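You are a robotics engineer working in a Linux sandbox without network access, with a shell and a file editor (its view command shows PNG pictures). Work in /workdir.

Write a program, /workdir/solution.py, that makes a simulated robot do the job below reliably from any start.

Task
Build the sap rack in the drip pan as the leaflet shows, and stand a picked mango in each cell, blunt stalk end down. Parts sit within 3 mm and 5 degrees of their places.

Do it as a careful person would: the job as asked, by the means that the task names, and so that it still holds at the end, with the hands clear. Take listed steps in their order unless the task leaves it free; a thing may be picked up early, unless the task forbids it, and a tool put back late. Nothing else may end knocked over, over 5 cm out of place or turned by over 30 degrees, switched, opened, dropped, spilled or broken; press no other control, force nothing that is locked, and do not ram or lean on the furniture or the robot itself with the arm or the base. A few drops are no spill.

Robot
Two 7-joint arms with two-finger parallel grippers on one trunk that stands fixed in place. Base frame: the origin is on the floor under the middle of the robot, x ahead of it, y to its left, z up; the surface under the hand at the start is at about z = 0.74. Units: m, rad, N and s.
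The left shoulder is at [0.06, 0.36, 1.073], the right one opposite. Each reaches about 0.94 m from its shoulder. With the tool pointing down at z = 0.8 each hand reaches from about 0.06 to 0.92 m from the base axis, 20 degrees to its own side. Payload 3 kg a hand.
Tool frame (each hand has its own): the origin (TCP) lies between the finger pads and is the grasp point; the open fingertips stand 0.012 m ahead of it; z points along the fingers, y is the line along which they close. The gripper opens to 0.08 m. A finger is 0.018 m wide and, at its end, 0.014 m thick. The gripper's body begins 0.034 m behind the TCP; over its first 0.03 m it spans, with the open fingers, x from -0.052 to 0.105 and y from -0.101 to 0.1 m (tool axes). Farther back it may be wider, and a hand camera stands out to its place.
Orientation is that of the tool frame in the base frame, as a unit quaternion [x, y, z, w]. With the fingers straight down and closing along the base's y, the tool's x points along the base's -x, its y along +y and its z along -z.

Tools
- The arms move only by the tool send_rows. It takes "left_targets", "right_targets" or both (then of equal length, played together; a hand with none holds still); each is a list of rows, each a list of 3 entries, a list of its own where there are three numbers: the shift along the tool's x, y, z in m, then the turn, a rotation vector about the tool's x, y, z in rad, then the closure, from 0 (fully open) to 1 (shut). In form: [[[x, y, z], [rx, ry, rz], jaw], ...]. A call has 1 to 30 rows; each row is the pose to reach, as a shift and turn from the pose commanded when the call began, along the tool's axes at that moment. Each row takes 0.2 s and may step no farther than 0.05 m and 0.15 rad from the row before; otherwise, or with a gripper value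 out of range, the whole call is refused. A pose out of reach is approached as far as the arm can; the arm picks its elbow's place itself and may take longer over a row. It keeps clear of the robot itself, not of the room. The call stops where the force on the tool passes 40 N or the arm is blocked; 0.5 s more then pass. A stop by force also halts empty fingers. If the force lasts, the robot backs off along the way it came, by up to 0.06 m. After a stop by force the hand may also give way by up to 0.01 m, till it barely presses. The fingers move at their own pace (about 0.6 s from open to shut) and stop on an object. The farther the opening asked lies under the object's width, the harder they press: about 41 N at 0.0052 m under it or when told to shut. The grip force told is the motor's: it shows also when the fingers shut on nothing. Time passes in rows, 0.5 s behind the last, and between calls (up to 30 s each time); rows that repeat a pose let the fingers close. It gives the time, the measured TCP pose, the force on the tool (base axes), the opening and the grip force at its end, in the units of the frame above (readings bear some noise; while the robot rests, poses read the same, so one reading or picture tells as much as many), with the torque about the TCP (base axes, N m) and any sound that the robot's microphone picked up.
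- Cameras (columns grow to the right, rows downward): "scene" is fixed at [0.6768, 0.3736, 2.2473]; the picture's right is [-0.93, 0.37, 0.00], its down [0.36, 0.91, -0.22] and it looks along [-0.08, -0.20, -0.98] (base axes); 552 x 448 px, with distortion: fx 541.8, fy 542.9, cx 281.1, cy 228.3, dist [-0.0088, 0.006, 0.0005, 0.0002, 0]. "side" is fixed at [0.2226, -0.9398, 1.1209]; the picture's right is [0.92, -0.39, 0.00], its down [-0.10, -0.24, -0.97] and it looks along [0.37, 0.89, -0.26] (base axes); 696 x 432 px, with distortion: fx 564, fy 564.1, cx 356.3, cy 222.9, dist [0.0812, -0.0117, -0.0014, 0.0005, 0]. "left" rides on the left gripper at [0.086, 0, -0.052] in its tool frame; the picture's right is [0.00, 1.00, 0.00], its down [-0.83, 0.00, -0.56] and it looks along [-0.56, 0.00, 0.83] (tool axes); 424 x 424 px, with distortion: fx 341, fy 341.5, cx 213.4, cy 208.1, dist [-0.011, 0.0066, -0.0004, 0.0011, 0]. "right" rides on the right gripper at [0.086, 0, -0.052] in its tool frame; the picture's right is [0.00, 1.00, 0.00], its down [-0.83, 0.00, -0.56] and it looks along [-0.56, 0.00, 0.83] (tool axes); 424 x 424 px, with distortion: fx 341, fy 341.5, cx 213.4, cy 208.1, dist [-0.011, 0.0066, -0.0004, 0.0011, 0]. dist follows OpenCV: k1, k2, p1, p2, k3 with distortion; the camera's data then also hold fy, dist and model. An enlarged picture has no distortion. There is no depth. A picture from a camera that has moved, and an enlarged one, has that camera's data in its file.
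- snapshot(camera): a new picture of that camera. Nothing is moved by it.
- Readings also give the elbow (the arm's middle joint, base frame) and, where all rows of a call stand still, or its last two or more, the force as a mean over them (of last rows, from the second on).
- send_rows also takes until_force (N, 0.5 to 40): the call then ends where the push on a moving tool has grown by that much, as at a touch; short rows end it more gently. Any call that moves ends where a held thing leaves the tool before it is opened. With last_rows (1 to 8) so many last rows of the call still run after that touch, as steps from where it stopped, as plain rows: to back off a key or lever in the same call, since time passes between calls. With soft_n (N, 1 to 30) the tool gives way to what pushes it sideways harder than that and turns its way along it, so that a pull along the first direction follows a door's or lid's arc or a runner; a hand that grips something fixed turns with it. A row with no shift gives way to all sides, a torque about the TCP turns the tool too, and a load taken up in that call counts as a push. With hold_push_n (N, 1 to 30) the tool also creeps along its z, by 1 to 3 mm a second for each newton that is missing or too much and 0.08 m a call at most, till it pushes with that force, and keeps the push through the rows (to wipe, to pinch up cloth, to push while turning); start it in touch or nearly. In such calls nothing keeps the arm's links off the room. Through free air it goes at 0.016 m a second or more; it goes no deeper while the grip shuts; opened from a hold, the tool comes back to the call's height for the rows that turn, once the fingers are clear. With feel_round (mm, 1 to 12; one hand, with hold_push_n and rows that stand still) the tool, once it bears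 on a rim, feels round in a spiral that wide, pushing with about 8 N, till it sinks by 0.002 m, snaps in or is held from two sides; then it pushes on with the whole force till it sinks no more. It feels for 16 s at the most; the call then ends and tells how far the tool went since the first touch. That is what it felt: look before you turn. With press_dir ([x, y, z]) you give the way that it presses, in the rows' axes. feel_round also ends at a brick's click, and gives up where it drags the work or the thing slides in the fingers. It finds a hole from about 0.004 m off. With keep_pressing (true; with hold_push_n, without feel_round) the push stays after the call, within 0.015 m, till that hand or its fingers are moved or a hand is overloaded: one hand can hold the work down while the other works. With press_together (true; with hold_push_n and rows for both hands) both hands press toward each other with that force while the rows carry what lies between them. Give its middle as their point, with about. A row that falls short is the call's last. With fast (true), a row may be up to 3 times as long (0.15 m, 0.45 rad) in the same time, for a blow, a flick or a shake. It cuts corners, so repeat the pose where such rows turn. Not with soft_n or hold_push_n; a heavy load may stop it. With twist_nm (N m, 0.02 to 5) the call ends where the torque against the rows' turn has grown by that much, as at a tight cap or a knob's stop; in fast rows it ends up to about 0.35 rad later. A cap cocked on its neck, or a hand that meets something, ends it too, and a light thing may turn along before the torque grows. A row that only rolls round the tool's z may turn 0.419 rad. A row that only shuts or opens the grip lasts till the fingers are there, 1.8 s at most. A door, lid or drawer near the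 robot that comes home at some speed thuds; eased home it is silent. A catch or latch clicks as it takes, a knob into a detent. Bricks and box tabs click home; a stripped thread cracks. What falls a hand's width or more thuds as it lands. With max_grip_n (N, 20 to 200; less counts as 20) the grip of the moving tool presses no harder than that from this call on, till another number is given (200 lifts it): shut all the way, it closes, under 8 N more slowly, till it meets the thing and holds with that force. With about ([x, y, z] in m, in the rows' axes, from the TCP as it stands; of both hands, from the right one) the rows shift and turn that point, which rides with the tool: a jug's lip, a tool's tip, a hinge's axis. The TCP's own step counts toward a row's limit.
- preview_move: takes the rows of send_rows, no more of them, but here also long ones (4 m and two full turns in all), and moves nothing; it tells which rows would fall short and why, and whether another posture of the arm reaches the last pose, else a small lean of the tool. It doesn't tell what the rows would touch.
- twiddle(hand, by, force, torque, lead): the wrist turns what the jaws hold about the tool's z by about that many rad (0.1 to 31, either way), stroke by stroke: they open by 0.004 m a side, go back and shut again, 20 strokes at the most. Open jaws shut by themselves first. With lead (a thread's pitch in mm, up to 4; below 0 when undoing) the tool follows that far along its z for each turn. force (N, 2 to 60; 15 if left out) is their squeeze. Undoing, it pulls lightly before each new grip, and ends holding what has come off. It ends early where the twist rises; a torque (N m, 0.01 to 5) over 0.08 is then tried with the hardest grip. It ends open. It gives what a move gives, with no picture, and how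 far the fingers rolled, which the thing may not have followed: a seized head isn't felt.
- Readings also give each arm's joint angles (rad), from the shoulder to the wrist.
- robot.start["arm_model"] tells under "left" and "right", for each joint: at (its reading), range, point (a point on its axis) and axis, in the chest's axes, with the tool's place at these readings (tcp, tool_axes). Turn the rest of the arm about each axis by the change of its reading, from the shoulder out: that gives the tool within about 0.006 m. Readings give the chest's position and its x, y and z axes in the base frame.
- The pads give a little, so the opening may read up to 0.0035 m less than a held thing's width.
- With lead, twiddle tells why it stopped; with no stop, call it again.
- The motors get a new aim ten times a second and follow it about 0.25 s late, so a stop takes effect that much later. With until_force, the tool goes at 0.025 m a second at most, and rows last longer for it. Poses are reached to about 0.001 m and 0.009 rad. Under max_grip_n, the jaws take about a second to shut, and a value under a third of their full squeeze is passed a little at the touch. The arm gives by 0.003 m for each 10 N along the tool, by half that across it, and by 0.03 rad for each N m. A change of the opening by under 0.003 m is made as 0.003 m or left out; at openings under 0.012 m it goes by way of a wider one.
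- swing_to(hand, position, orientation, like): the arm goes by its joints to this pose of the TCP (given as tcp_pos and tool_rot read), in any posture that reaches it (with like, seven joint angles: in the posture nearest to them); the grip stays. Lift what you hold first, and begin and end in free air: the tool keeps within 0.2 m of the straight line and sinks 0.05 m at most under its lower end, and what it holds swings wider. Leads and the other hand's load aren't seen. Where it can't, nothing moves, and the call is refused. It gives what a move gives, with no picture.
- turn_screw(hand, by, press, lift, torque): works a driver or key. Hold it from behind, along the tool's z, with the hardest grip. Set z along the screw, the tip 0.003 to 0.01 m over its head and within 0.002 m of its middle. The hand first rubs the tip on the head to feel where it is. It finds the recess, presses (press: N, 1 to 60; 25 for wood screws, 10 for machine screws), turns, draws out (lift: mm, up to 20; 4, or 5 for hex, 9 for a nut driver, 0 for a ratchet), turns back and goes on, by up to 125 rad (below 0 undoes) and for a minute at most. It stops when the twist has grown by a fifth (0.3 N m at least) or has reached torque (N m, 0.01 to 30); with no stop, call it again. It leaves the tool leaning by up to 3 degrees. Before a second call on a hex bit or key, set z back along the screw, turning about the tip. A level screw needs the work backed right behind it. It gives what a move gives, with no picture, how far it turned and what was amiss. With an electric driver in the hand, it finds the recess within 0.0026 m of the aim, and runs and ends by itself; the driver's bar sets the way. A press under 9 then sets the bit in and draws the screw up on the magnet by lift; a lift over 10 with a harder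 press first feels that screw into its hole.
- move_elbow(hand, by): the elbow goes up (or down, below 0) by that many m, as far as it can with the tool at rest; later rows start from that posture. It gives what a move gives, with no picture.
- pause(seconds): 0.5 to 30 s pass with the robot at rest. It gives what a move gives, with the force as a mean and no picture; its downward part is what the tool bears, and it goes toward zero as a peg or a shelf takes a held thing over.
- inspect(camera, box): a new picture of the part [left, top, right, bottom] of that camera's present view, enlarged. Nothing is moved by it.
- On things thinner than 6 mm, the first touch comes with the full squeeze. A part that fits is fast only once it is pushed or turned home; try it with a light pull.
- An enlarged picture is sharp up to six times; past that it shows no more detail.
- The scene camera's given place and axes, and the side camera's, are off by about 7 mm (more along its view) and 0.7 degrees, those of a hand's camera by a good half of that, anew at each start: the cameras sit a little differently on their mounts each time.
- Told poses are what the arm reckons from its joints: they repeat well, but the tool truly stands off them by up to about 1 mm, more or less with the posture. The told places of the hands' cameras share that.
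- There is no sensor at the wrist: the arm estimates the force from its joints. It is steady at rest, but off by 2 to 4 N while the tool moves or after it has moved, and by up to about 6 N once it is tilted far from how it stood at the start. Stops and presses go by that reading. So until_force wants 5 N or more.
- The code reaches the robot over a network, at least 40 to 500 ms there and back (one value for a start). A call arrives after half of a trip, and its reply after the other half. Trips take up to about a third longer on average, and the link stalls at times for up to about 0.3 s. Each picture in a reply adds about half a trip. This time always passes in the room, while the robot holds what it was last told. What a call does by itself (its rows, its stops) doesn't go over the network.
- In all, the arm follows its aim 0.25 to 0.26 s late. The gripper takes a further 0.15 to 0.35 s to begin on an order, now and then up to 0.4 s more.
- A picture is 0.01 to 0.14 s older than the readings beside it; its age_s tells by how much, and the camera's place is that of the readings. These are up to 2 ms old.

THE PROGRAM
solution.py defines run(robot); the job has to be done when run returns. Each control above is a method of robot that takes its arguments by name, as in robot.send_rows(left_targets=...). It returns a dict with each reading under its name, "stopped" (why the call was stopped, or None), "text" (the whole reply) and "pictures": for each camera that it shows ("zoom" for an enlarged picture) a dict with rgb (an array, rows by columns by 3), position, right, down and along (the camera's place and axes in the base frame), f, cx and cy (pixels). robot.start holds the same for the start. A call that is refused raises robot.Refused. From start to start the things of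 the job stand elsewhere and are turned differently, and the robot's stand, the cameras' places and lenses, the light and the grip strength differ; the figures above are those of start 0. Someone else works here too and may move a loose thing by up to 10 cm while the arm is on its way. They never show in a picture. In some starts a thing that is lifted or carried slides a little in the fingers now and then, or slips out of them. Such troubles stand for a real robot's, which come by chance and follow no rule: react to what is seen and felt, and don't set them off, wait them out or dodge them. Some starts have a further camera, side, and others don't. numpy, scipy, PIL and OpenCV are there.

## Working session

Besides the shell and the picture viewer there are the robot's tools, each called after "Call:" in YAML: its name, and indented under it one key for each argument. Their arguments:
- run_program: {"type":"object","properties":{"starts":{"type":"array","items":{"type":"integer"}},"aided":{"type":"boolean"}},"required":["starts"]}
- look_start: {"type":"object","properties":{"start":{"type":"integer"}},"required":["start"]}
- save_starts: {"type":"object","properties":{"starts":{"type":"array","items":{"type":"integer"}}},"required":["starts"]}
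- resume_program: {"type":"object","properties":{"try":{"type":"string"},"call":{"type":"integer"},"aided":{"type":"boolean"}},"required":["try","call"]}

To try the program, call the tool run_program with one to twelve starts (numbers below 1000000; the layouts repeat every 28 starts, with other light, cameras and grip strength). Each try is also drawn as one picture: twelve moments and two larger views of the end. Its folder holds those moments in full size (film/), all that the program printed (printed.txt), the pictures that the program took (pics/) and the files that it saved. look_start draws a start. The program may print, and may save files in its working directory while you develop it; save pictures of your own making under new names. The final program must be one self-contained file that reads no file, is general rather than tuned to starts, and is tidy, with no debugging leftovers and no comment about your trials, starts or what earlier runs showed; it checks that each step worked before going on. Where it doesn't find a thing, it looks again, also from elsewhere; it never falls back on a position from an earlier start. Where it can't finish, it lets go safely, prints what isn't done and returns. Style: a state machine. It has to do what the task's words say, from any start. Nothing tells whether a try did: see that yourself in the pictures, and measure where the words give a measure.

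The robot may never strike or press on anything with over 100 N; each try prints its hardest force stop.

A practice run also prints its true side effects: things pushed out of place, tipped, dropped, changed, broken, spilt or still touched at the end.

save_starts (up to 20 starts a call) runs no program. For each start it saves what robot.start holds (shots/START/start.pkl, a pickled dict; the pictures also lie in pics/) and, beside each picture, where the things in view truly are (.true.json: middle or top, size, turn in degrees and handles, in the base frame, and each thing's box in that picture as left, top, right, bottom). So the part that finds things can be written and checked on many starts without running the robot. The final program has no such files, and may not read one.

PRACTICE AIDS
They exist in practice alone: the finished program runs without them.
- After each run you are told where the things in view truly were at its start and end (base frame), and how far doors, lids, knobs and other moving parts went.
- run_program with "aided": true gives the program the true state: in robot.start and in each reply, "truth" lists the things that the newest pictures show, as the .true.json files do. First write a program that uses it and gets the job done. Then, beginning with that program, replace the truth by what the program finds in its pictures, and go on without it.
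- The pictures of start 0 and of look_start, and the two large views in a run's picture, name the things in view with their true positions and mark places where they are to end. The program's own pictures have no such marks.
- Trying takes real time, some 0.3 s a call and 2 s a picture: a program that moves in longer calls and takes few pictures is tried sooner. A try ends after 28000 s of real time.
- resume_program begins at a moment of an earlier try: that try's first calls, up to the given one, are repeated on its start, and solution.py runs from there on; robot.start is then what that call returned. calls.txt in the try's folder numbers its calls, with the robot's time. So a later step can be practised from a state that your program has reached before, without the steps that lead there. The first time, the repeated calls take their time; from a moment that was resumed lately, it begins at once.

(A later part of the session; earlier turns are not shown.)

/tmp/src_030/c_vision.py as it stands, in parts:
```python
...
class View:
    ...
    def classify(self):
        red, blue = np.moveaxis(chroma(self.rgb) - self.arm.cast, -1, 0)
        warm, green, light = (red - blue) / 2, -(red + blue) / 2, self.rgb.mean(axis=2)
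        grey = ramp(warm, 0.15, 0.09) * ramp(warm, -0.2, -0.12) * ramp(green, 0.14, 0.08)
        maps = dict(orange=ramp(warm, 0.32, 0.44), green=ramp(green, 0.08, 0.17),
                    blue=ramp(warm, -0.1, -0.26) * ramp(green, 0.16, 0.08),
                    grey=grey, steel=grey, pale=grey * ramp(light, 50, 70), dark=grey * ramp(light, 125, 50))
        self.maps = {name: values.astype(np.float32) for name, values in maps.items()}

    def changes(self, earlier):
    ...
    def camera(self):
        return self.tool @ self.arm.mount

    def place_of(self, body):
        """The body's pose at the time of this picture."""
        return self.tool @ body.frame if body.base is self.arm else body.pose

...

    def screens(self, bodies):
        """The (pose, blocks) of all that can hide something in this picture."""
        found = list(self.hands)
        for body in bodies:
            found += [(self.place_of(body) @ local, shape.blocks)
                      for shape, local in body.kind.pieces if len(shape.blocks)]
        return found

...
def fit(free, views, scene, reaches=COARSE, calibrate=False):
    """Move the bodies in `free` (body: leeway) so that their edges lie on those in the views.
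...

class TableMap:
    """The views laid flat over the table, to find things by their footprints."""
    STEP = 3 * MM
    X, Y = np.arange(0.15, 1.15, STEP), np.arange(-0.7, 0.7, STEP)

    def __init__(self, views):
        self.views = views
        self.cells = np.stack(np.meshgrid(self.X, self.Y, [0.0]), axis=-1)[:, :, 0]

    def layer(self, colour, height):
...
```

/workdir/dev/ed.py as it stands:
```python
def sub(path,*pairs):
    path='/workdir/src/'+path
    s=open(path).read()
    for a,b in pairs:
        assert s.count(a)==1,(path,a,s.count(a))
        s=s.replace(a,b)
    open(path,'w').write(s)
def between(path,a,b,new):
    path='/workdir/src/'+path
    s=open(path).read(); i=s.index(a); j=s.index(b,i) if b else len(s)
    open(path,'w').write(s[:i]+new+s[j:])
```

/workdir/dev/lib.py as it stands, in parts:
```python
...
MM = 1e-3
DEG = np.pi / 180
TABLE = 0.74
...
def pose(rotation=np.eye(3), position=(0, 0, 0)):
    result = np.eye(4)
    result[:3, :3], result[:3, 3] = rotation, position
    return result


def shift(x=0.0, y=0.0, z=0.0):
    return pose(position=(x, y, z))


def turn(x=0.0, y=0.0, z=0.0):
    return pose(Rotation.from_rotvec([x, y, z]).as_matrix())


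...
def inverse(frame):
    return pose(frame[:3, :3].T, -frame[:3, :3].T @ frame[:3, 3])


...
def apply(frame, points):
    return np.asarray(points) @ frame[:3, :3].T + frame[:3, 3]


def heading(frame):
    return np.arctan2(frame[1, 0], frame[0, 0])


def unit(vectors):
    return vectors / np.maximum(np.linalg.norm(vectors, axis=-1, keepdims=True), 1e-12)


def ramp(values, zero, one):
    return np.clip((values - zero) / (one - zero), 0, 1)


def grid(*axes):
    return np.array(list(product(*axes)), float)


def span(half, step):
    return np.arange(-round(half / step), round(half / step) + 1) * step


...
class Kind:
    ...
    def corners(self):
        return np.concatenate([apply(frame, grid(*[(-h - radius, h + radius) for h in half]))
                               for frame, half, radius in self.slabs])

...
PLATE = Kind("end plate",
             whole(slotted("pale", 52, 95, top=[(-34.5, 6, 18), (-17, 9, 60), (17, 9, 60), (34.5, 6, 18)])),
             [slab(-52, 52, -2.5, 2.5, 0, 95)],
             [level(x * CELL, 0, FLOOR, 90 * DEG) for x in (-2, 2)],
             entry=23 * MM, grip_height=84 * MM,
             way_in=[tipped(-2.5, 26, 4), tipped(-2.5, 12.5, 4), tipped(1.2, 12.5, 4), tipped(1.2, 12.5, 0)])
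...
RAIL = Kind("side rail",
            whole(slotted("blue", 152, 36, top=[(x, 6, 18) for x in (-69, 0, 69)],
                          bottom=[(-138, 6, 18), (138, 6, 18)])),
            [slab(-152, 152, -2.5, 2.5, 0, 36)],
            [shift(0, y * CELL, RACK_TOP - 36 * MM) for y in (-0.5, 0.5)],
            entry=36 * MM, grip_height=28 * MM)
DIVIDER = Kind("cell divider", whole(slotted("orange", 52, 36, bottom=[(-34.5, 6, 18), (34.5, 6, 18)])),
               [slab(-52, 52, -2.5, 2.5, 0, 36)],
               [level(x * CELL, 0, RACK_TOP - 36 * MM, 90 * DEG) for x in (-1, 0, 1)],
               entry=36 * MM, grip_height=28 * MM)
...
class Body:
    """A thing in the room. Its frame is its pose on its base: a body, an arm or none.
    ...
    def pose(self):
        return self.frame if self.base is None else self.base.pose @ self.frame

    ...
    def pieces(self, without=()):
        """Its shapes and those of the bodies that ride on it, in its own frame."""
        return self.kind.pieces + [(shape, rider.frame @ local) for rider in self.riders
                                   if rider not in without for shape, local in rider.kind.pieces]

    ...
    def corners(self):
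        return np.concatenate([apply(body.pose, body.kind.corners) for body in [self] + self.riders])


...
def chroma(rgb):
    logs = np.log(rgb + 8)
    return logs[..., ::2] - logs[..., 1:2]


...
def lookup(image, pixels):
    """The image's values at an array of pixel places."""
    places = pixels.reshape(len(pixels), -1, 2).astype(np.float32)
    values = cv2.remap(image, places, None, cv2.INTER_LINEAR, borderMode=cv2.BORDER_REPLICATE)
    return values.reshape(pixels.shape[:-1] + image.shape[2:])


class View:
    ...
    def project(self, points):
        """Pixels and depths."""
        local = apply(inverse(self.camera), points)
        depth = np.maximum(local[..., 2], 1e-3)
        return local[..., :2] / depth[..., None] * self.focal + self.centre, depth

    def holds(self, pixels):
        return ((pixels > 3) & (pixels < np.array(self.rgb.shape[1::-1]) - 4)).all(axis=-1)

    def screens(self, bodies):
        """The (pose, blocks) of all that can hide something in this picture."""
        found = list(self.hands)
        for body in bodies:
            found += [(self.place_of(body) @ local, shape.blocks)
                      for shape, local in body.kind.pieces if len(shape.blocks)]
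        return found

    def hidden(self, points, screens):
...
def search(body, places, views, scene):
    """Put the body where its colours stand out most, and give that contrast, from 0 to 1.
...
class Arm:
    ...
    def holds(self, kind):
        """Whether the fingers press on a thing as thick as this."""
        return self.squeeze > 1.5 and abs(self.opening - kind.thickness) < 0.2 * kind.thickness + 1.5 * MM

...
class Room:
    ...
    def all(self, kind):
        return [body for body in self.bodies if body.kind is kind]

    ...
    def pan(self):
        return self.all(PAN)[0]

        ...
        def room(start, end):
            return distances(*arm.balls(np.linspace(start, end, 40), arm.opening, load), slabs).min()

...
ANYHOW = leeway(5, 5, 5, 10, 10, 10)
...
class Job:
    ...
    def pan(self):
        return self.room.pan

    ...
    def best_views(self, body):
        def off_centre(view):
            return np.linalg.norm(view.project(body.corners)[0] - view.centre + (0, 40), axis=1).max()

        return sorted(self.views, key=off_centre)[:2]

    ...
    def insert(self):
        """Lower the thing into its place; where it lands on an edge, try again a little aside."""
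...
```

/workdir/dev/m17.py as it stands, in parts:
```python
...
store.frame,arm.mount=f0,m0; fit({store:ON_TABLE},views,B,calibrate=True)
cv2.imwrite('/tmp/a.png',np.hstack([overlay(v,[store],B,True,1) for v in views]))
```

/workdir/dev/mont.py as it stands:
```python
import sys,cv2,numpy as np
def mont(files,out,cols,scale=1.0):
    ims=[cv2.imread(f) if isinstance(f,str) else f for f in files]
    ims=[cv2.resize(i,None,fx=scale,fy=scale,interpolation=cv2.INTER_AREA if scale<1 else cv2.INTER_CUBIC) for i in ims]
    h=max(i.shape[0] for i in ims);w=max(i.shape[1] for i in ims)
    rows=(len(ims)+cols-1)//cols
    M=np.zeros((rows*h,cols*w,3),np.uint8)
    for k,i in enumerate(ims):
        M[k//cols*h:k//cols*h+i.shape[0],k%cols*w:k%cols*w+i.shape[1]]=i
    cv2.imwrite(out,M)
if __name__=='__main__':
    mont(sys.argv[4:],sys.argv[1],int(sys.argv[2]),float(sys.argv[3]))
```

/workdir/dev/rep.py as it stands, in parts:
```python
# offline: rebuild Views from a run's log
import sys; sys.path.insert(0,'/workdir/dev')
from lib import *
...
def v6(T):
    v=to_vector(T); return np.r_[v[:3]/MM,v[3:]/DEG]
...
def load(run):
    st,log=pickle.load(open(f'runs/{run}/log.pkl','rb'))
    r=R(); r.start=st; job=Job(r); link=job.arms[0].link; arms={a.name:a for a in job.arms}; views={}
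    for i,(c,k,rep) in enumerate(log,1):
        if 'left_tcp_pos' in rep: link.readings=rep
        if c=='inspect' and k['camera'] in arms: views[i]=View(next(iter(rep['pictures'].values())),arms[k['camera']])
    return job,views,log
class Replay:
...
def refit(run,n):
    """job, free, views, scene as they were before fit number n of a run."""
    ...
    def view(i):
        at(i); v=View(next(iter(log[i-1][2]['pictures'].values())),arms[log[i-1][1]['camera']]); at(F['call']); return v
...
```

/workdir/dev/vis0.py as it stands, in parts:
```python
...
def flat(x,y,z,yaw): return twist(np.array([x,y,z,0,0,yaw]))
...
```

Call:
run_program:
  starts: [1,3,5,7,9,12]
  aided: true

```text
start 1: the program ran to its end; ended at 281 s after 188 calls; force stops 0; side effects: none; picture: runs/033_start1/film.png
truly, at the start (base frame, m): drip pan middle [0.602, -0.063, 0.753], turned -98.0 degrees; end plate middle [0.513, -0.416, 0.795], turned -19.0 degrees; end plate middle [0.499, -0.455, 0.795], turned -19.0 degrees; cell divider middle [0.554, -0.296, 0.766], turned -19.0 degrees; cell divider middle [0.54, -0.336, 0.766], turned -19.0 degrees; cell divider middle [0.527, -0.376, 0.766], turned -19.0 degrees; bearer rod middle [0.688, 0.312, 0.761], turned -74.0 degrees; side rail middle [0.769, 0.334, 0.766], turned -74.0 degrees; bearer rod middle [0.728, 0.323, 0.761], turned -74.0 degrees; side rail middle [0.81, 0.346, 0.766], turned -74.0 degrees; picked mango middle [0.77, -0.259, 0.763], turned 3.0 degrees; picked mango middle [0.711, -0.374, 0.763], turned -5.0 degrees; picked mango middle [0.691, -0.48, 0.763], turned -13.0 degrees; picked mango middle [0.773, -0.112, 0.763], turned -59.0 degrees; plate stand middle [0.527, -0.376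, 0.75], turned -109.0 degrees; rail rest middle [0.749, 0.329, 0.751], turned -74.0 degrees
truly, at the end (base frame, m): drip pan middle [0.602, -0.063, 0.753], turned -98.0 degrees; end plate middle [0.576, -0.247, 0.768], turned -8.0 degrees; end plate middle [0.518, -0.402, 0.777], turned -19.0 degrees; cell divider middle [0.56, -0.282, 0.762], turned -19.0 degrees; cell divider middle [0.54, -0.336, 0.766], turned -19.0 degrees; cell divider middle [0.527, -0.374, 0.766], turned -19.0 degrees; bearer rod middle [0.688, 0.312, 0.761], turned -74.0 degrees; side rail middle [0.763, 0.333, 0.78], turned -74.0 degrees; bearer rod middle [0.729, 0.323, 0.761], turned -74.0 degrees; side rail middle [0.794, 0.161, 0.763], turned -66.0 degrees; picked mango middle [0.77, -0.259, 0.763], turned 3.0 degrees; picked mango middle [0.711, -0.374, 0.763], turned -5.0 degrees; picked mango middle [0.691, -0.48, 0.763], turned -13.0 degrees; picked mango middle [0.773, -0.112, 0.763], turned -59.0 degrees; rail rest middle [0.749, 0.329, 0.751], turned -74.0 degrees; leaflet middle [0.967, -0.052, 0.873], turned -95.0 degrees
[('plate', 91, [0.765, 0.771]), ('plate', 72, [0.76, 0.795]), ('vider', 90, [0.76, 0.765]), (' rail', 74, [0.74, 0.787])]

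start 3: the program ran to its end; ended at 246 s after 157 calls; force stops 0; side effects: none; picture: runs/033_start3/film.png
truly, at the start (base frame, m): drip pan middle [0.449, 0.108, 0.753], turned 149.0 degrees; end plate middle [0.392, -0.26, 0.795], turned -36.0 degrees; end plate middle [0.367, -0.293, 0.795], turned -36.0 degrees; cell divider middle [0.466, -0.158, 0.766], turned -36.0 degrees; cell divider middle [0.441, -0.192, 0.766], turned -36.0 degrees; cell divider middle [0.417, -0.226, 0.766], turned -36.0 degrees; bearer rod middle [0.493, 0.442, 0.761], turned -103.0 degrees; side rail middle [0.576, 0.423, 0.766], turned -103.0 degrees; bearer rod middle [0.534, 0.433, 0.761], turned -103.0 degrees; side rail middle [0.617, 0.414, 0.766], turned -103.0 degrees; picked mango middle [0.712, -0.093, 0.763], turned 20.0 degrees; picked mango middle [0.599, -0.199, 0.763], turned 4.0 degrees; picked mango middle [0.643, -0.36, 0.763], turned 39.0 degrees; picked mango middle [0.713, 0.109, 0.763], turned -99.0 degrees; rail rest middle [0.555, 0.428, 0.751], turned -103.0 degrees; plate stand middle [0.417, -0.226, 0.75], turned -126.0 degrees
truly, at the end (base frame, m): drip pan middle [0.449, 0.108, 0.753], turned 149.0 degrees; end plate middle [0.369, -0.301, 0.762], turned -36.0 degrees; end plate middle [0.509, 0.072, 0.746], turned 59.0 degrees; cell divider middle [0.466, -0.158, 0.766], turned -36.0 degrees; cell divider middle [0.441, -0.192, 0.766], turned -36.0 degrees; cell divider middle [0.417, -0.226, 0.766], turned -36.0 degrees; bearer rod middle [0.494, 0.442, 0.761], turned -103.0 degrees; side rail middle [0.582, 0.423, 0.78], turned -103.0 degrees; bearer rod middle [0.535, 0.432, 0.761], turned -103.0 degrees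; side rail middle [0.559, 0.235, 0.773], turned -63.0 degrees; picked mango middle [0.712, -0.093, 0.763], turned 20.0 degrees; picked mango middle [0.599, -0.199, 0.763], turned 4.0 degrees; picked mango middle [0.643, -0.36, 0.763], turned 39.0 degrees; picked mango middle [0.713, 0.109, 0.763], turned -99.0 degrees; rail rest middle [0.556, 0.428, 0.751], turned -103.0 degrees
[('plate', 90, [0.76, 0.765]), ('plate', 90, [0.744, 0.749])]

start 5: the program ran to its end; ended at 279 s after 161 calls; force stops 0; side effects: none; picture: runs/033_start5/film.png
truly, at the start (base frame, m): drip pan middle [0.454, 0.05, 0.753], turned -174.0 degrees; end plate middle [0.443, -0.221, 0.795], turned 34.0 degrees; end plate middle [0.466, -0.256, 0.795], turned 34.0 degrees; cell divider middle [0.373, -0.116, 0.766], turned 34.0 degrees; cell divider middle [0.396, -0.151, 0.766], turned 34.0 degrees; cell divider middle [0.42, -0.186, 0.766], turned 34.0 degrees; bearer rod middle [0.495, 0.362, 0.761], turned -78.0 degrees; side rail middle [0.577, 0.378, 0.766], turned -78.0 degrees; bearer rod middle [0.536, 0.37, 0.761], turned -78.0 degrees; side rail middle [0.619, 0.387, 0.766], turned -78.0 degrees; picked mango middle [0.605, -0.111, 0.763], turned -13.0 degrees; picked mango middle [0.701, -0.221, 0.763], turned 8.0 degrees; picked mango middle [0.622, -0.321, 0.763], turned 5.0 degrees; picked mango middle [0.725, 0.044, 0.763], turned -64.0 degrees; rail rest middle [0.557, 0.374, 0.751], turned -78.0 degrees; plate stand middle [0.42, -0.186, 0.75], turned -56.0 degrees
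truly, at the end (base frame, m): drip pan middle [0.454, 0.05, 0.753], turned -174.0 degrees; end plate middle [0.542, -0.246, 0.754], turned 64.0 degrees; end plate middle [0.523, 0.056, 0.746], turned 96.0 degrees; cell divider middle [0.373, -0.116, 0.766], turned 34.0 degrees; cell divider middle [0.396, -0.151, 0.766], turned 34.0 degrees; cell divider middle [0.42, -0.186, 0.766], turned 34.0 degrees; bearer rod middle [0.495, 0.362, 0.761], turned -78.0 degrees; side rail middle [0.528, 0.194, 0.758], turned -31.0 degrees; bearer rod middle [0.536, 0.37, 0.761], turned -78.0 degrees; side rail middle [0.657, 0.395, 0.742], turned -78.0 degrees; picked mango middle [0.605, -0.111, 0.763], turned -13.0 degrees; picked mango middle [0.701, -0.221, 0.763], turned 8.0 degrees; picked mango middle [0.622, -0.321, 0.763], turned 5.0 degrees; picked mango middle [0.725, 0.044, 0.763], turned -64.0 degrees; rail rest middle [0.557, 0.374, 0.751], turned -78.0 degrees; leaflet middle [0.917, 0.136, 0.873], turned -89.0 degrees
[('plate', 104, [0.74, 0.768]), ('plate', 90, [0.744, 0.749]), (' rail', 90, [0.74, 0.745])]

start 7: the program ran to its end; ended at 292 s after 173 calls; force stops 0; side effects: none; picture: runs/033_start7/film.png
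truly, at the start (base frame, m): drip pan middle [0.468, 0.022, 0.753], turned -153.0 degrees; end plate middle [0.468, -0.322, 0.795], turned -28.0 degrees; end plate middle [0.448, -0.358, 0.795], turned -28.0 degrees; cell divider middle [0.528, -0.211, 0.766], turned -28.0 degrees; cell divider middle [0.508, -0.248, 0.766], turned -28.0 degrees; cell divider middle [0.488, -0.285, 0.766], turned -28.0 degrees; bearer rod middle [0.445, 0.321, 0.761], turned -82.0 degrees; side rail middle [0.529, 0.333, 0.766], turned -82.0 degrees; bearer rod middle [0.487, 0.327, 0.761], turned -82.0 degrees; side rail middle [0.571, 0.339, 0.766], turned -82.0 degrees; picked mango middle [0.73, -0.141, 0.763], turned 20.0 degrees; picked mango middle [0.783, -0.28, 0.763], turned -4.0 degrees; picked mango middle [0.721, -0.377, 0.763], turned -13.0 degrees; picked mango middle [0.717, 0.092, 0.763], turned -72.0 degrees; rail rest middle [0.508, 0.33, 0.751], turned -82.0 degrees; plate stand middle [0.488, -0.285, 0.75], turned -118.0 degrees
truly, at the end (base frame, m): drip pan middle [0.468, 0.022, 0.753], turned -153.0 degrees; end plate middle [0.618, 0.105, 0.761], turned 100.0 degrees; end plate middle [0.469, -0.322, 0.774], turned -29.0 degrees; cell divider middle [0.528, -0.211, 0.766], turned -28.0 degrees; cell divider middle [0.508, -0.248, 0.766], turned -28.0 degrees; cell divider middle [0.489, -0.284, 0.766], turned -28.0 degrees; bearer rod middle [0.446, 0.321, 0.761], turned -82.0 degrees; side rail middle [0.525, 0.212, 0.767], turned -89.0 degrees; bearer rod middle [0.488, 0.327, 0.761], turned -82.0 degrees; side rail middle [0.609, 0.343, 0.742], turned -82.0 degrees; picked mango middle [0.73, -0.141, 0.763], turned 20.0 degrees; picked mango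 middle [0.783, -0.28, 0.763], turned -4.0 degrees; picked mango middle [0.721, -0.377, 0.763], turned -13.0 degrees; picked mango middle [0.717, 0.092, 0.763], turned -72.0 degrees; rail rest middle [0.509, 0.33, 0.751], turned -82.0 degrees; leaflet middle [0.932, 0.102, 0.873], turned -94.0 degrees
[('plate', 107, [0.74, 0.782]), ('plate', 73, [0.758, 0.791]), (' rail', 89, [0.747, 0.787]), (' rail', 90, [0.74, 0.745])]

start 9: the program ran to its end; ended at 288 s after 163 calls; force stops 0; side effects: none; picture: runs/033_start9/film.png
truly, at the start (base frame, m): drip pan middle [0.521, 0.115, 0.753], turned 129.0 degrees; end plate middle [0.576, -0.269, 0.795], turned -1.0 degrees; end plate middle [0.575, -0.311, 0.795], turned -1.0 degrees; cell divider middle [0.578, -0.143, 0.766], turned -1.0 degrees; cell divider middle [0.578, -0.185, 0.766], turned -1.0 degrees; cell divider middle [0.577, -0.227, 0.766], turned -1.0 degrees; bearer rod middle [0.728, 0.347, 0.761], turned -85.0 degrees; side rail middle [0.812, 0.355, 0.766], turned -85.0 degrees; bearer rod middle [0.769, 0.351, 0.761], turned -85.0 degrees; side rail middle [0.854, 0.359, 0.766], turned -85.0 degrees; picked mango middle [0.852, -0.102, 0.763], turned -3.0 degrees; picked mango middle [0.819, -0.206, 0.763], turned -8.0 degrees; picked mango middle [0.829, -0.333, 0.763], turned 17.0 degrees; picked mango middle [0.859, 0.09, 0.763], turned -68.0 degrees; rail rest middle [0.791, 0.353, 0.751], turned -85.0 degrees; plate stand middle [0.577, -0.227, 0.75], turned -91.0 degrees
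truly, at the end (base frame, m): drip pan middle [0.521, 0.115, 0.753], turned 129.0 degrees; end plate middle [0.638, -0.032, 0.756], turned 39.0 degrees; end plate middle [0.576, -0.318, 0.807], turned -1.0 degrees; cell divider middle [0.578, -0.143, 0.766], turned -1.0 degrees; cell divider middle [0.578, -0.185, 0.766], turned -1.0 degrees; cell divider middle [0.577, -0.227, 0.766], turned -1.0 degrees; bearer rod middle [0.728, 0.347, 0.761], turned -85.0 degrees; side rail middle [0.796, 0.354, 0.765], turned -84.0 degrees; bearer rod middle [0.77, 0.351, 0.761], turned -84.0 degrees; side rail middle [0.757, 0.221, 0.767], turned -79.0 degrees; picked mango middle [0.852, -0.102, 0.763], turned -3.0 degrees; picked mango middle [0.819, -0.206, 0.763], turned -8.0 degrees; picked mango middle [0.829, -0.333, 0.763], turned 17.0 degrees; picked mango middle [0.859, 0.09, 0.763], turned -68.0 degrees; rail rest middle [0.791, 0.353, 0.751], turned -84.0 degrees; leaflet middle [1.053, 0.139, 0.873], turned -92.0 degrees
[('plate', 107, [0.74, 0.773]), (' rail', 90, [0.762, 0.767]), (' rail', 80, [0.762, 0.773])]

start 12: the program ran to its end; ended at 296 s after 163 calls; force stops 0; side effects: none; picture: runs/033_start12/film.png
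truly, at the start (base frame, m): drip pan middle [0.593, 0.043, 0.753], turned -97.0 degrees; end plate middle [0.548, -0.332, 0.795], turned 31.0 degrees; end plate middle [0.569, -0.369, 0.795], turned 31.0 degrees; cell divider middle [0.484, -0.224, 0.766], turned 31.0 degrees; cell divider middle [0.505, -0.26, 0.766], turned 31.0 degrees; cell divider middle [0.526, -0.296, 0.766], turned 31.0 degrees; bearer rod middle [0.508, 0.451, 0.761], turned -100.0 degrees; side rail middle [0.591, 0.436, 0.766], turned -100.0 degrees; bearer rod middle [0.549, 0.444, 0.761], turned -100.0 degrees; side rail middle [0.632, 0.429, 0.766], turned -100.0 degrees; picked mango middle [0.774, -0.174, 0.763], turned -6.0 degrees; picked mango middle [0.79, -0.283, 0.763], turned 2.0 degrees; picked mango middle [0.706, -0.41, 0.763], turned -8.0 degrees; picked mango middle [0.754, -0.047, 0.763], turned -67.0 degrees; rail rest middle [0.57, 0.44, 0.751], turned -100.0 degrees; plate stand middle [0.526, -0.296, 0.75], turned -59.0 degrees
truly, at the end (base frame, m): drip pan middle [0.593, 0.043, 0.753], turned -97.0 degrees; end plate middle [0.489, -0.374, 0.798], turned 31.0 degrees; end plate middle [0.582, -0.044, 0.758], turned -7.0 degrees; cell divider middle [0.484, -0.224, 0.766], turned 31.0 degrees; cell divider middle [0.505, -0.26, 0.766], turned 31.0 degrees; cell divider middle [0.526, -0.296, 0.766], turned 31.0 degrees; bearer rod middle [0.507, 0.451, 0.761], turned -100.0 degrees; side rail middle [0.623, 0.176, 0.768], turned -100.0 degrees; bearer rod middle [0.548, 0.444, 0.761], turned -100.0 degrees; side rail middle [0.638, 0.428, 0.78], turned -100.0 degrees; picked mango middle [0.774, -0.174, 0.763], turned -6.0 degrees; picked mango middle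 [0.79, -0.283, 0.763], turned 2.0 degrees; picked mango middle [0.706, -0.41, 0.763], turned -8.0 degrees; picked mango middle [0.754, -0.047, 0.763], turned -67.0 degrees; leaflet middle [0.975, 0.115, 0.873], turned -86.0 degrees; rail rest middle [0.569, 0.44, 0.751], turned -100.0 degrees
[('plate', 13, [0.74, 0.856]), ('plate', 104, [0.744, 0.773]), (' rail', 90, [0.766, 0.771])]
```

```bash
cd /workdir
cat > dev/s1.py <<'E'
import sys; sys.path.insert(0,'/workdir/dev')
from rep import *
ims=[]
for s in (1,3,5,7,9,12):
    run=f'033_start{s}'
    out,sv,n=pickle.load(open(f'runs/{run}/strays.pkl','rb'))
    st,log=pickle.load(open(f'runs/{run}/log.pkl','rb'))
    for t,calls in out:
        im=next(iter(log[calls[len(calls)//2]-1][2]['pictures'].values()))['rgb'][...,::-1]
        im=cv2.resize(np.ascontiguousarray(im[20:320,60:360]),(300,300),interpolation=cv2.INTER_AREA)
        cv2.putText(im,f"{s} {t['name'][-5:]} {t['tilt']}",(4,16),0,0.55,(0,255,255),1)
        ims.append(im)
while len(ims)%5: ims.append(0*ims[0])
cv2.imwrite('/tmp/a.png',np.vstack([np.hstack(ims[k:k+5]) for k in range(0,len(ims),5)]))
E
python3 dev/s1.py
```

```text
(no output)
```

View /tmp/a.png

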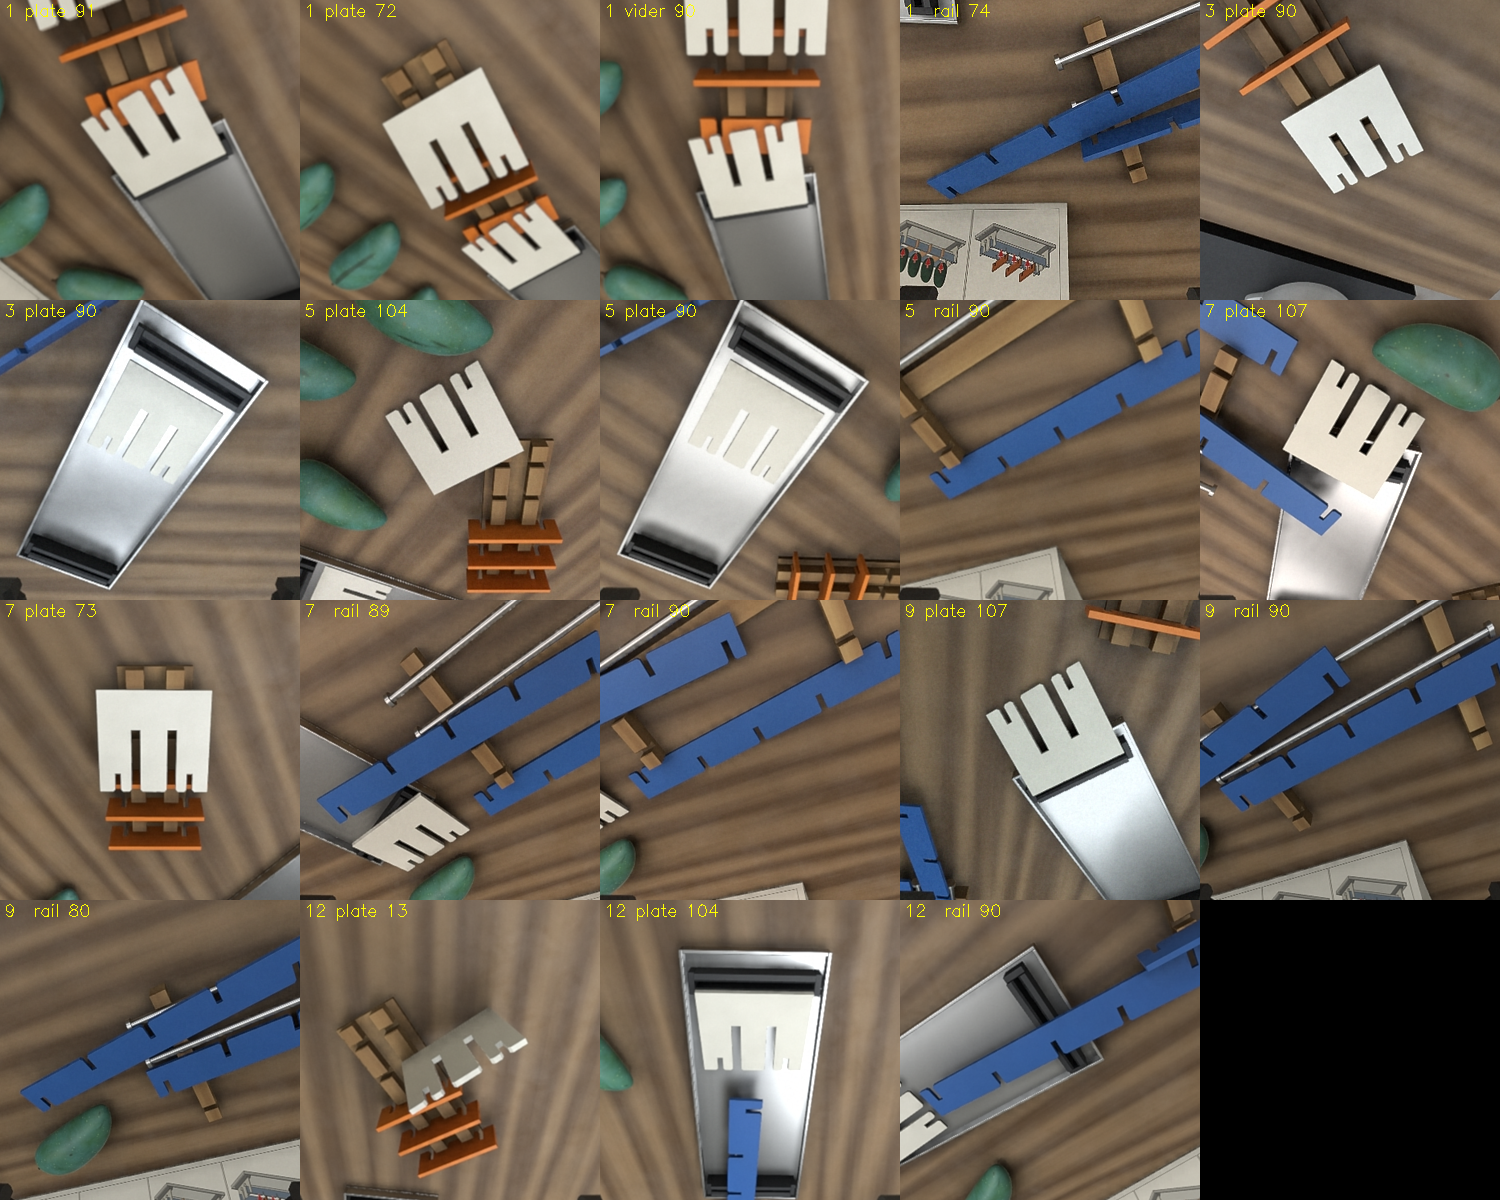

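```bash
cd /workdir; cat > dev/s2.py <<'E'
import sys; sys.path.insert(0,'/workdir/dev')
from rep import *
for s in (1,3,5,7,9,12):
    run=f'033_start{s}'
    out,sv,n=pickle.load(open(f'runs/{run}/strays.pkl','rb'))
    job,free,_,B=refit(run,n)
    views=[job.view(i) for i in sv]
    def col(P):
        r=[]
        for v in views:
            px,d=v.project(P); ok=v.holds(px)&~v.hidden(P,v.screens([]))
            if ok.mean()>0.8:
                rgb=lookup(v.rgb,px[ok]); red,blue=(chroma(rgb)-v.arm.cast).T
                r.append(f"{v.arm.name[0]}{np.median(red-blue)*500:.0f},{-np.median(red+blue)*500:.0f},{np.median(rgb):.0f}")
        return ' '.join(r[:5])
    print(s,'pan',col(apply(job.pan.pose,grid(span(.1,.01),span(.05,.01),[.004]))))
    for t,_ in out:
        if 'plate' in t['name']: print('   plate',t['tilt'],col(np.array(t['centre'])+grid(span(.03,.005),span(.03,.005),[0])))
E
python3 dev/s2.py
```

```text
1 pan l-2,-3,225 l30,14,107 r25,11,131 r26,12,129
   plate 91 r29,15,224 r24,13,230 r30,16,216
   plate 72 r30,15,223
3 pan l16,4,184 l17,4,197 r11,2,183
   plate 90 r38,15,220 r39,15,221
   plate 90 l42,18,211 l42,18,210 r39,17,209
5 pan l13,2,208 r8,0,207
   plate 104 r34,17,211 r32,16,211 r35,18,203
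   plate 90 l33,15,220 r29,14,211
7 pan l11,1,128 r9,-0,155
   plate 107 l42,21,207 l41,20,205 l43,20,182 r43,20,221
   plate 73 r37,12,219 r38,12,242
9 pan l19,7,122 l18,6,115 r14,4,114
   plate 107 l42,19,202 l42,19,192 r40,17,200 r41,18,194
12 pan l4,-4,204 l15,6,105 r18,6,122
   plate 13 r133,14,112
   plate 104 l34,15,210 l39,18,203 r39,18,240 r40,18,229
```

```bash
cd /workdir/dev; python3 - <<'E'
from ed import *
sub('c_vision.py',
('''        self.maps = {name: values.astype(np.float32) for name, values in maps.items()}
''','''        maps["ivory"] = maps["pale"] * ramp(blue, 0, -0.06)
        self.maps = {name: values.astype(np.float32) for name, values in maps.items()}
'''),
('''    def screens(self, bodies):
''','''    def unexplained(self, colour, bodies):
        """The map of a colour without what these bodies take up."""
        rest = self.maps[colour].copy()
        for body in bodies:
            pixels, depth = self.project(apply(self.place_of(body), body.kind.corners))
            if depth.min() > 0.02:
                cv2.fillConvexPoly(rest, cv2.convexHull(pixels.round().astype(np.int32)), 0)
        return cv2.morphologyEx(rest, cv2.MORPH_OPEN, np.ones((3, 3)))

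    def screens(self, bodies):
'''),
('''class TableMap:
''','''class Hunt:
    """A search for a flat part that lies anyhow: guesses climb to where its outline has the most contrast."""

    def __init__(self, kind, views, known):
        shape = kind.pieces[0][0]
        rim = np.flatnonzero(shape.normals[:, 1, 1] > 0.5)
        rim = rim[np.linspace(0, len(rim) - 1, 40).astype(int)]
        self.middle = kind.corners.mean(axis=0)
        self.points, self.outward = shape.points[rim] * (1, 0, 1) - self.middle, shape.normals[rim, 0]
        self.maps = {view: view.unexplained("ivory" if kind is PLATE else shape.colour, known) for view in views}
        self.random = np.random.default_rng(0)

    def guesses(self, view, count=3000):
        """Poses on the patches of colour in a view; most of them lie nearly flat."""
        colour, random = self.maps[view].astype(float) ** 3 + 1e-9, self.random
        cells = random.choice(colour.size, count, p=colour.ravel() / colour.sum())
        pixels = np.transpose(np.unravel_index(cells, colour.shape)[::-1])
        rays = np.c_[(pixels - view.centre) / view.focal, np.ones(count)] @ view.camera[:3, :3].T
        heights = TABLE + 0.11 * random.random(count) ** 2
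        tilts = random.standard_cauchy((count, 2)) * (6, 14) + (0, 90)
        frames = np.tile(np.eye(4), (count, 1, 1))
        frames[:, :3, :3] = Rotation.from_euler("ZYX", np.c_[360 * random.random(count), tilts] * DEG).as_matrix()
        frames[:, :3, 3] = view.camera[:3, 3] + rays * ((heights - view.camera[2, 3]) / rays[:, 2])[:, None]
        return frames

    def contrast(self, frames, blur):
        probes = np.r_[self.points - blur * self.outward, self.points + blur * self.outward]
        total, count = np.zeros(len(frames)), np.full(len(frames), 0.5)
        for view, colour in self.maps.items():
            seen = view.holds(view.project(frames[:, :3, 3])[0])
            if seen.any():
                near = frames[seen]
                pixels = view.project(probes @ near[:, :3, :3].transpose(0, 2, 1) + near[:, None, :3, 3])[0]
                squareness = abs((unit(view.camera[:3, 3] - near[:, :3, 3]) * near[:, :3, 1]).sum(axis=1))
                inside, outside = np.hsplit(lookup(cv2.GaussianBlur(colour, (0, 0), 350 * blur), pixels), 2)
                weight = np.logical_and(*np.hsplit(view.holds(pixels), 2)) * (0.2 + squareness[:, None])
                total[seen] += (weight * (inside - outside)).mean(axis=1)
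                count[seen] += weight.mean(axis=1)
        return total / count

    def best(self, count):
        """The part's likeliest poses, all different."""
        frames = np.concatenate([guesses[self.contrast(guesses, 10 * MM).argsort()[-16:]]
                                 for guesses in map(self.guesses, self.maps)])
        radius = np.linalg.norm(self.middle * 2 + self.points, axis=1).max()
        for blur in np.geomspace(10 * MM, 2 * MM, 24):
            steps = self.random.normal(size=(30, 6)) * blur * (0.7, 0.7, 0.7, 25, 0.7 / radius, 1 / radius)
            moves = [np.eye(4), *map(from_vector, steps), *(turn(y=k * np.pi / 2) for k in (1, 2, 3))]
            tries = frames[:, None] @ np.array(moves)
            scores = self.contrast(tries.reshape(-1, 4, 4), blur).reshape(len(frames), -1)
            frames, scores = tries[np.arange(len(frames)), scores.argmax(axis=1)], scores.max(axis=1)
        found = []
        while len(found) < count and scores.max() > 0.1:
            found.append(frames[scores.argmax()])
            scores[np.linalg.norm(frames[:, :3, 3] - found[-1][:3, 3], axis=1) < 0.02] = 0
        return [frame @ shift(*-self.middle) for frame in found]


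class TableMap:
'''))
E
cd ..; ./build.sh debug; cat > dev/s3.py <<'E'
import sys,time; sys.path.insert(0,'/workdir/dev')
from rep import *
for s in map(int,sys.argv[1:]):
    run=f'033_start{s}'
    out,sv,n=pickle.load(open(f'runs/{run}/strays.pkl','rb'))
    job,free,_,B=refit(run,n)
    job.views=views=[job.view(i) for i in sv]
    T=[r for c,k,r in job.log if 'truth' in r]
    for kind in (PLATE,RAIL,DIVIDER):
        print(s,kind.name,'truth',[(np.round(np.array(t['centre'])*1e3).astype(int).tolist(),t['yaw'],t['tilt']) for t,_ in out if t['name']==kind.name])
        t0=time.time(); h=Hunt(kind,views,job.room.all(kind))
        for f in h.best(4):
            b=Body(kind,f); c=h.contrast((f@shift(*h.middle))[None],2*MM)[0]
            sh=fit({b:ANYHOW},job.best_views(b),B)[b]
            print(f'     c{c:.2f} share {sh:.2f}',np.round(b.corners.mean(0)*1e3).astype(int),f'yaw {heading(b.pose)/DEG:.0f} tilt {np.degrees(np.arccos(b.pose[2,2])):.0f} moved',v6(inverse(f)@b.frame).round(0), f'{time.time()-t0:.0f}s')
E
python3 dev/s3.py 1 3 5 > /tmp/o1 & python3 dev/s3.py 7 9 12 > /tmp/o2; wait; cat /tmp/o1 /tmp/o2
```

```text
1 end plate truth [([576, -247, 768], -8.0, 91), ([518, -402, 777], -19.0, 72)]
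     c0.25 share 1.00 [ 576 -246  769] yaw -7 tilt 91 moved [ -1. -11.   0.  -7.   1.  -5.] 2s
     c0.24 share 1.00 [ 518 -402  779] yaw 161 tilt 71 moved [ 3. -5. -1. -6. -1.  3.] 2s
     c0.22 share 0.34 [369 671 803] yaw 179 tilt 62 moved [-1.  0. -2. -3. -0. -2.] 2s
     c0.22 share 0.39 [367 685 773] yaw 175 tilt 60 moved [-1. -0. -2. -5. -1. -3.] 2s
1 side rail truth [([794, 161, 763], -66.0, 74)]
     c0.37 share 0.95 [795 162 763] yaw 114 tilt 72 moved [ 0.  3. -1.  8.  0.  1.] 4s
     c0.34 share 0.93 [763 333 783] yaw 106 tilt 0 moved [-0. -0.  3. -8.  0.  0.] 4s
     c0.31 share 0.51 [747 330 798] yaw 106 tilt 87 moved [ 0.  1. -0.  1. -0. -1.] 4s
     c0.29 share 0.32 [788 177 765] yaw -66 tilt 72 moved [  3.  -6.  -1. -12.  -1.   1.] 4s
1 cell divider truth [([560, -282, 762], -19.0, 90)]
     c0.23 share 0.37 [ 560 -281  761] yaw -19 tilt 93 moved [ 1.  1. -2. -1. -1. -5.] 2s
     c0.12 share 0.20 [ 584 -291  794] yaw 162 tilt 80 moved [ 1. -0. -3. -3.  1. -0.] 2s
     c0.12 share 0.45 [ 515 -267  763] yaw 13 tilt 102 moved [-0.  1.  0. -6.  3.  1.] 2s
     c0.11 share 0.15 [ 588 -295  740] yaw -15 tilt 58 moved [-2. -1. -3. -0.  2. -1.] 2s
3 end plate truth [([369, -301, 762], -36.0, 90), ([509, 72, 746], 59.0, 90)]
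     c0.38 share 1.00 [ 369 -301  764] yaw -36 tilt 92 moved [ 2. -1.  1.  3. -1. -3.] 2s
     c0.26 share 0.98 [509  72 747] yaw -121 tilt 90 moved [-1. -5. -0. -4.  0.  3.] 2s
     c0.18 share 0.43 [ 900 -594  853] yaw 10 tilt 53 moved [ 1. -0.  0. -2. -1.  0.] 2s
     c0.16 share 0.41 [ 917 -601  840] yaw 2 tilt 64 moved [-0.  0. -0. -0. -0.  0.] 2s
3 side rail truth []
     c0.37 share 0.97 [558 235 773] yaw 117 tilt 12 moved [ 0. -2.  0. -8. -0.  0.] 3s
     c0.35 share 0.41 [549 229 793] yaw 117 tilt 109 moved [-0.  2. -0.  7. -0. -1.] 3s
     c0.31 share 0.37 [569 426 787] yaw 77 tilt 43 moved [-1.  0.  1. -6.  0. -0.] 3s
     c0.29 share 0.27 [568 241 760] yaw -63 tilt 86 moved [-1.  2.  1. -3.  0.  0.] 3s
3 cell divider truth []
5 end plate truth [([542, -246, 754], 64.0, 104), ([523, 56, 746], 96.0, 90)]
     c0.29 share 1.00 [ 542 -246  755] yaw 64 tilt 105 moved [-2.  5.  1.  7.  1. -0.] 2s
     c0.17 share 1.00 [523  56 748] yaw -84 tilt 89 moved [  2. -10.   1. -14.  -1.  -1.] 2s
     c0.17 share 0.53 [847 -24 786] yaw 91 tilt 28 moved [ 2. -2.  1. -0. -1.  2.] 3s
     c0.15 share 0.38 [ 904 -593  855] yaw 21 tilt 72 moved [ 0. -0.  0. -1.  0.  1.] 3s
5 side rail truth [([657, 395, 742], -78.0, 90)]
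     c0.58 share 0.87 [656 395 744] yaw 101 tilt 91 moved [-0.  2. -0.  4.  0.  0.] 3s
     c0.38 share 0.09 [663 361 747] yaw -79 tilt 82 moved [ -1.  -1.   1. -12.  -0.  -0.] 3s
     c0.38 share 0.13 [649 427 745] yaw 101 tilt 96 moved [ 1.  4. -0.  8. -0. -0.] 3s
     c0.36 share 0.41 [670 327 746] yaw -79 tilt 83 moved [ -1.  -1.   1. -11.  -0.   0.] 3s
5 cell divider truth []
7 end plate truth [([618, 105, 761], 100.0, 107), ([469, -322, 774], -29.0, 73)]
     c0.38 share 0.67 [619 106 760] yaw -80 tilt 104 moved [-2. -3. -1. -2.  1.  1.] 3s
     c0.33 share 1.00 [ 468 -323  775] yaw 152 tilt 72 moved [-1. -5. -1. -4.  1.  5.] 3s
     c0.14 share 0.21 [ 481 -326  754] yaw 131 tilt 116 moved [-2.  2. -1.  1.  1.  6.] 3s
     c0.13 share 0.39 [ 976 -668  802] yaw 4 tilt 52 moved [ 1.  0.  0. -1.  1. -4.] 3s
7 side rail truth [([525, 212, 767], -89.0, 89), ([609, 343, 742], -82.0, 90)]
     c0.54 share 0.83 [609 344 743] yaw 98 tilt 90 moved [-1.  2. -0.  5. -0. -0.] 3s
     c0.49 share 0.92 [526 212 767] yaw 91 tilt 86 moved [-1.  4.  0. 17.  0.  1.] 3s
     c0.44 share 0.62 [521 213 780] yaw -87 tilt 84 moved [  0. -10.  -1. -15.  -1.   3.] 3s
     c0.38 share 0.40 [599 412 745] yaw 98 tilt 92 moved [ 0.  3. -1.  4. -1. -1.] 3s
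7 cell divider truth []
9 end plate truth [([638, -32, 756], 39.0, 107)]
     c0.35 share 0.99 [638 -31 757] yaw 39 tilt 108 moved [ 3. -1.  2.  5. -0. -2.] 3s
     c0.18 share 0.47 [998 187 769] yaw 83 tilt 60 moved [-0.  1.  1.  2.  1. -0.] 3s
     c0.18 share 0.41 [997 300 776] yaw 92 tilt 43 moved [-0. -1.  1.  0. -1.  2.] 3s
     c0.17 share 0.17 [244 168 743] yaw -93 tilt 122 moved [-0. -0. -0. -1. -0. -0.] 3s
9 side rail truth [([796, 354, 765], -84.0, 90), ([757, 221, 767], -79.0, 80)]
     c0.47 share 0.57 [797 353 763] yaw -85 tilt 91 moved [-0. -3. -0. -9.  0.  0.] 3s
     c0.44 share 0.95 [757 219 767] yaw -79 tilt 78 moved [  1.  -5.   1. -12.   0.  -0.] 3s
     c0.35 share 0.15 [795 388 760] yaw 95 tilt 79 moved [ 0. -1.  1.  3. -0. -1.] 3s
     c0.33 share 0.29 [761 202 766] yaw -79 tilt 82 moved [ -2.  -3.   1. -10.  -0.   0.] 3s
9 cell divider truth []
12 end plate truth [([489, -374, 798], 31.0, 13), ([582, -44, 758], -7.0, 104)]
     c0.25 share 0.96 [582 -44 760] yaw 172 tilt 105 moved [-2.  5.  1.  7.  1.  3.] 3s
     c0.22 share 0.47 [ 916 -636  855] yaw -3 tilt 56 moved [ 0. -0.  0. -2. -1.  1.] 3s
     c0.19 share 0.53 [ 933 -648  843] yaw 91 tilt 75 moved [ 1.  0. -1. -4. -1. -3.] 3s
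     c0.16 share 0.37 [926 -60 781] yaw 179 tilt 82 moved [ 1. -5. -0.  1.  1. -1.] 3s
12 side rail truth [([623, 176, 768], -100.0, 90)]
     c0.51 share 0.83 [624 176 768] yaw 80 tilt 89 moved [-0.  2.  0. 13. -0.  0.] 3s
     c0.39 share 0.08 [620 154 769] yaw -100 tilt 88 moved [ -0.  -3.   0. -14.  -0.   1.] 3s
     c0.38 share 0.33 [612 107 771] yaw -100 tilt 96 moved [  0.  -3.  -0. -12.  -0.  -0.] 3s
     c0.38 share 0.18 [627 194 769] yaw 80 tilt 91 moved [-3.  1.  1. 10.  0.  1.] 3s
12 cell divider truth []
```

```bash
cd /workdir
python3 - <<'E'
import glob,re,numpy as np
S={}
for d in sorted(glob.glob('runs/02[7-9]*')+glob.glob('runs/030*')):
    state=''
    for l in open(d+'/debug.txt'):
        if '== ' in l: state=l.split()[2]
        m=re.search(r'fit\d+ (end plate|side rail|cell divider|bearer rod) share ([\d.]+)',l)
        if m and state in('approach','take_stock'): S.setdefault((state,m[1]),[]).append(float(m[2]))
for k,v in sorted(S.items()): print(k,len(v),np.percentile(v,[0,2,5,20,50]).round(2))
E
```

```text
('approach', 'bearer rod') 112 [0.27 0.38 0.42 0.53 0.62]
('approach', 'cell divider') 174 [0.61 0.79 0.91 1.   1.  ]
('approach', 'end plate') 128 [0.28 0.33 0.45 0.87 0.99]
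('approach', 'side rail') 116 [0.72 0.97 0.98 0.99 1.  ]
('take_stock', 'bearer rod') 272 [0.47 0.49 0.51 0.62 0.7 ]
('take_stock', 'cell divider') 553 [0.   0.   0.   0.   0.72]
('take_stock', 'end plate') 245 [0.   0.   0.24 0.66 0.84]
('take_stock', 'side rail') 242 [0.59 0.61 0.64 0.69 0.8 ]
```

```bash
cd /workdir; python3 - <<'E'
import glob,re,numpy as np
for d in sorted(glob.glob('runs/02[7-9]*')+glob.glob('runs/030*')):
    state=''; o=[]
    for l in open(d+'/debug.txt'):
        if '== ' in l: state=l.split()[2]
        m=re.search(r'fit(\d+) (end plate|side rail|cell divider) share ([\d.]+)',l)
        if m and state=='approach' and float(m[3])<0.75: o.append(f'{m[1]}:{m[2][-3:]}{m[3]}')
    if o: print(d[5:],*o)
E
```

```text
028_start43 160:der0.61
030_start61 143:ate0.38 145:ate0.46 188:ate0.31 190:ate0.35 234:ate0.50 236:ate0.43 336:ate0.28 338:ate0.31 382:ate0.44 384:ate0.51 428:ate0.62 430:ate0.56
030_start66 164:ail0.72 250:der0.73
```

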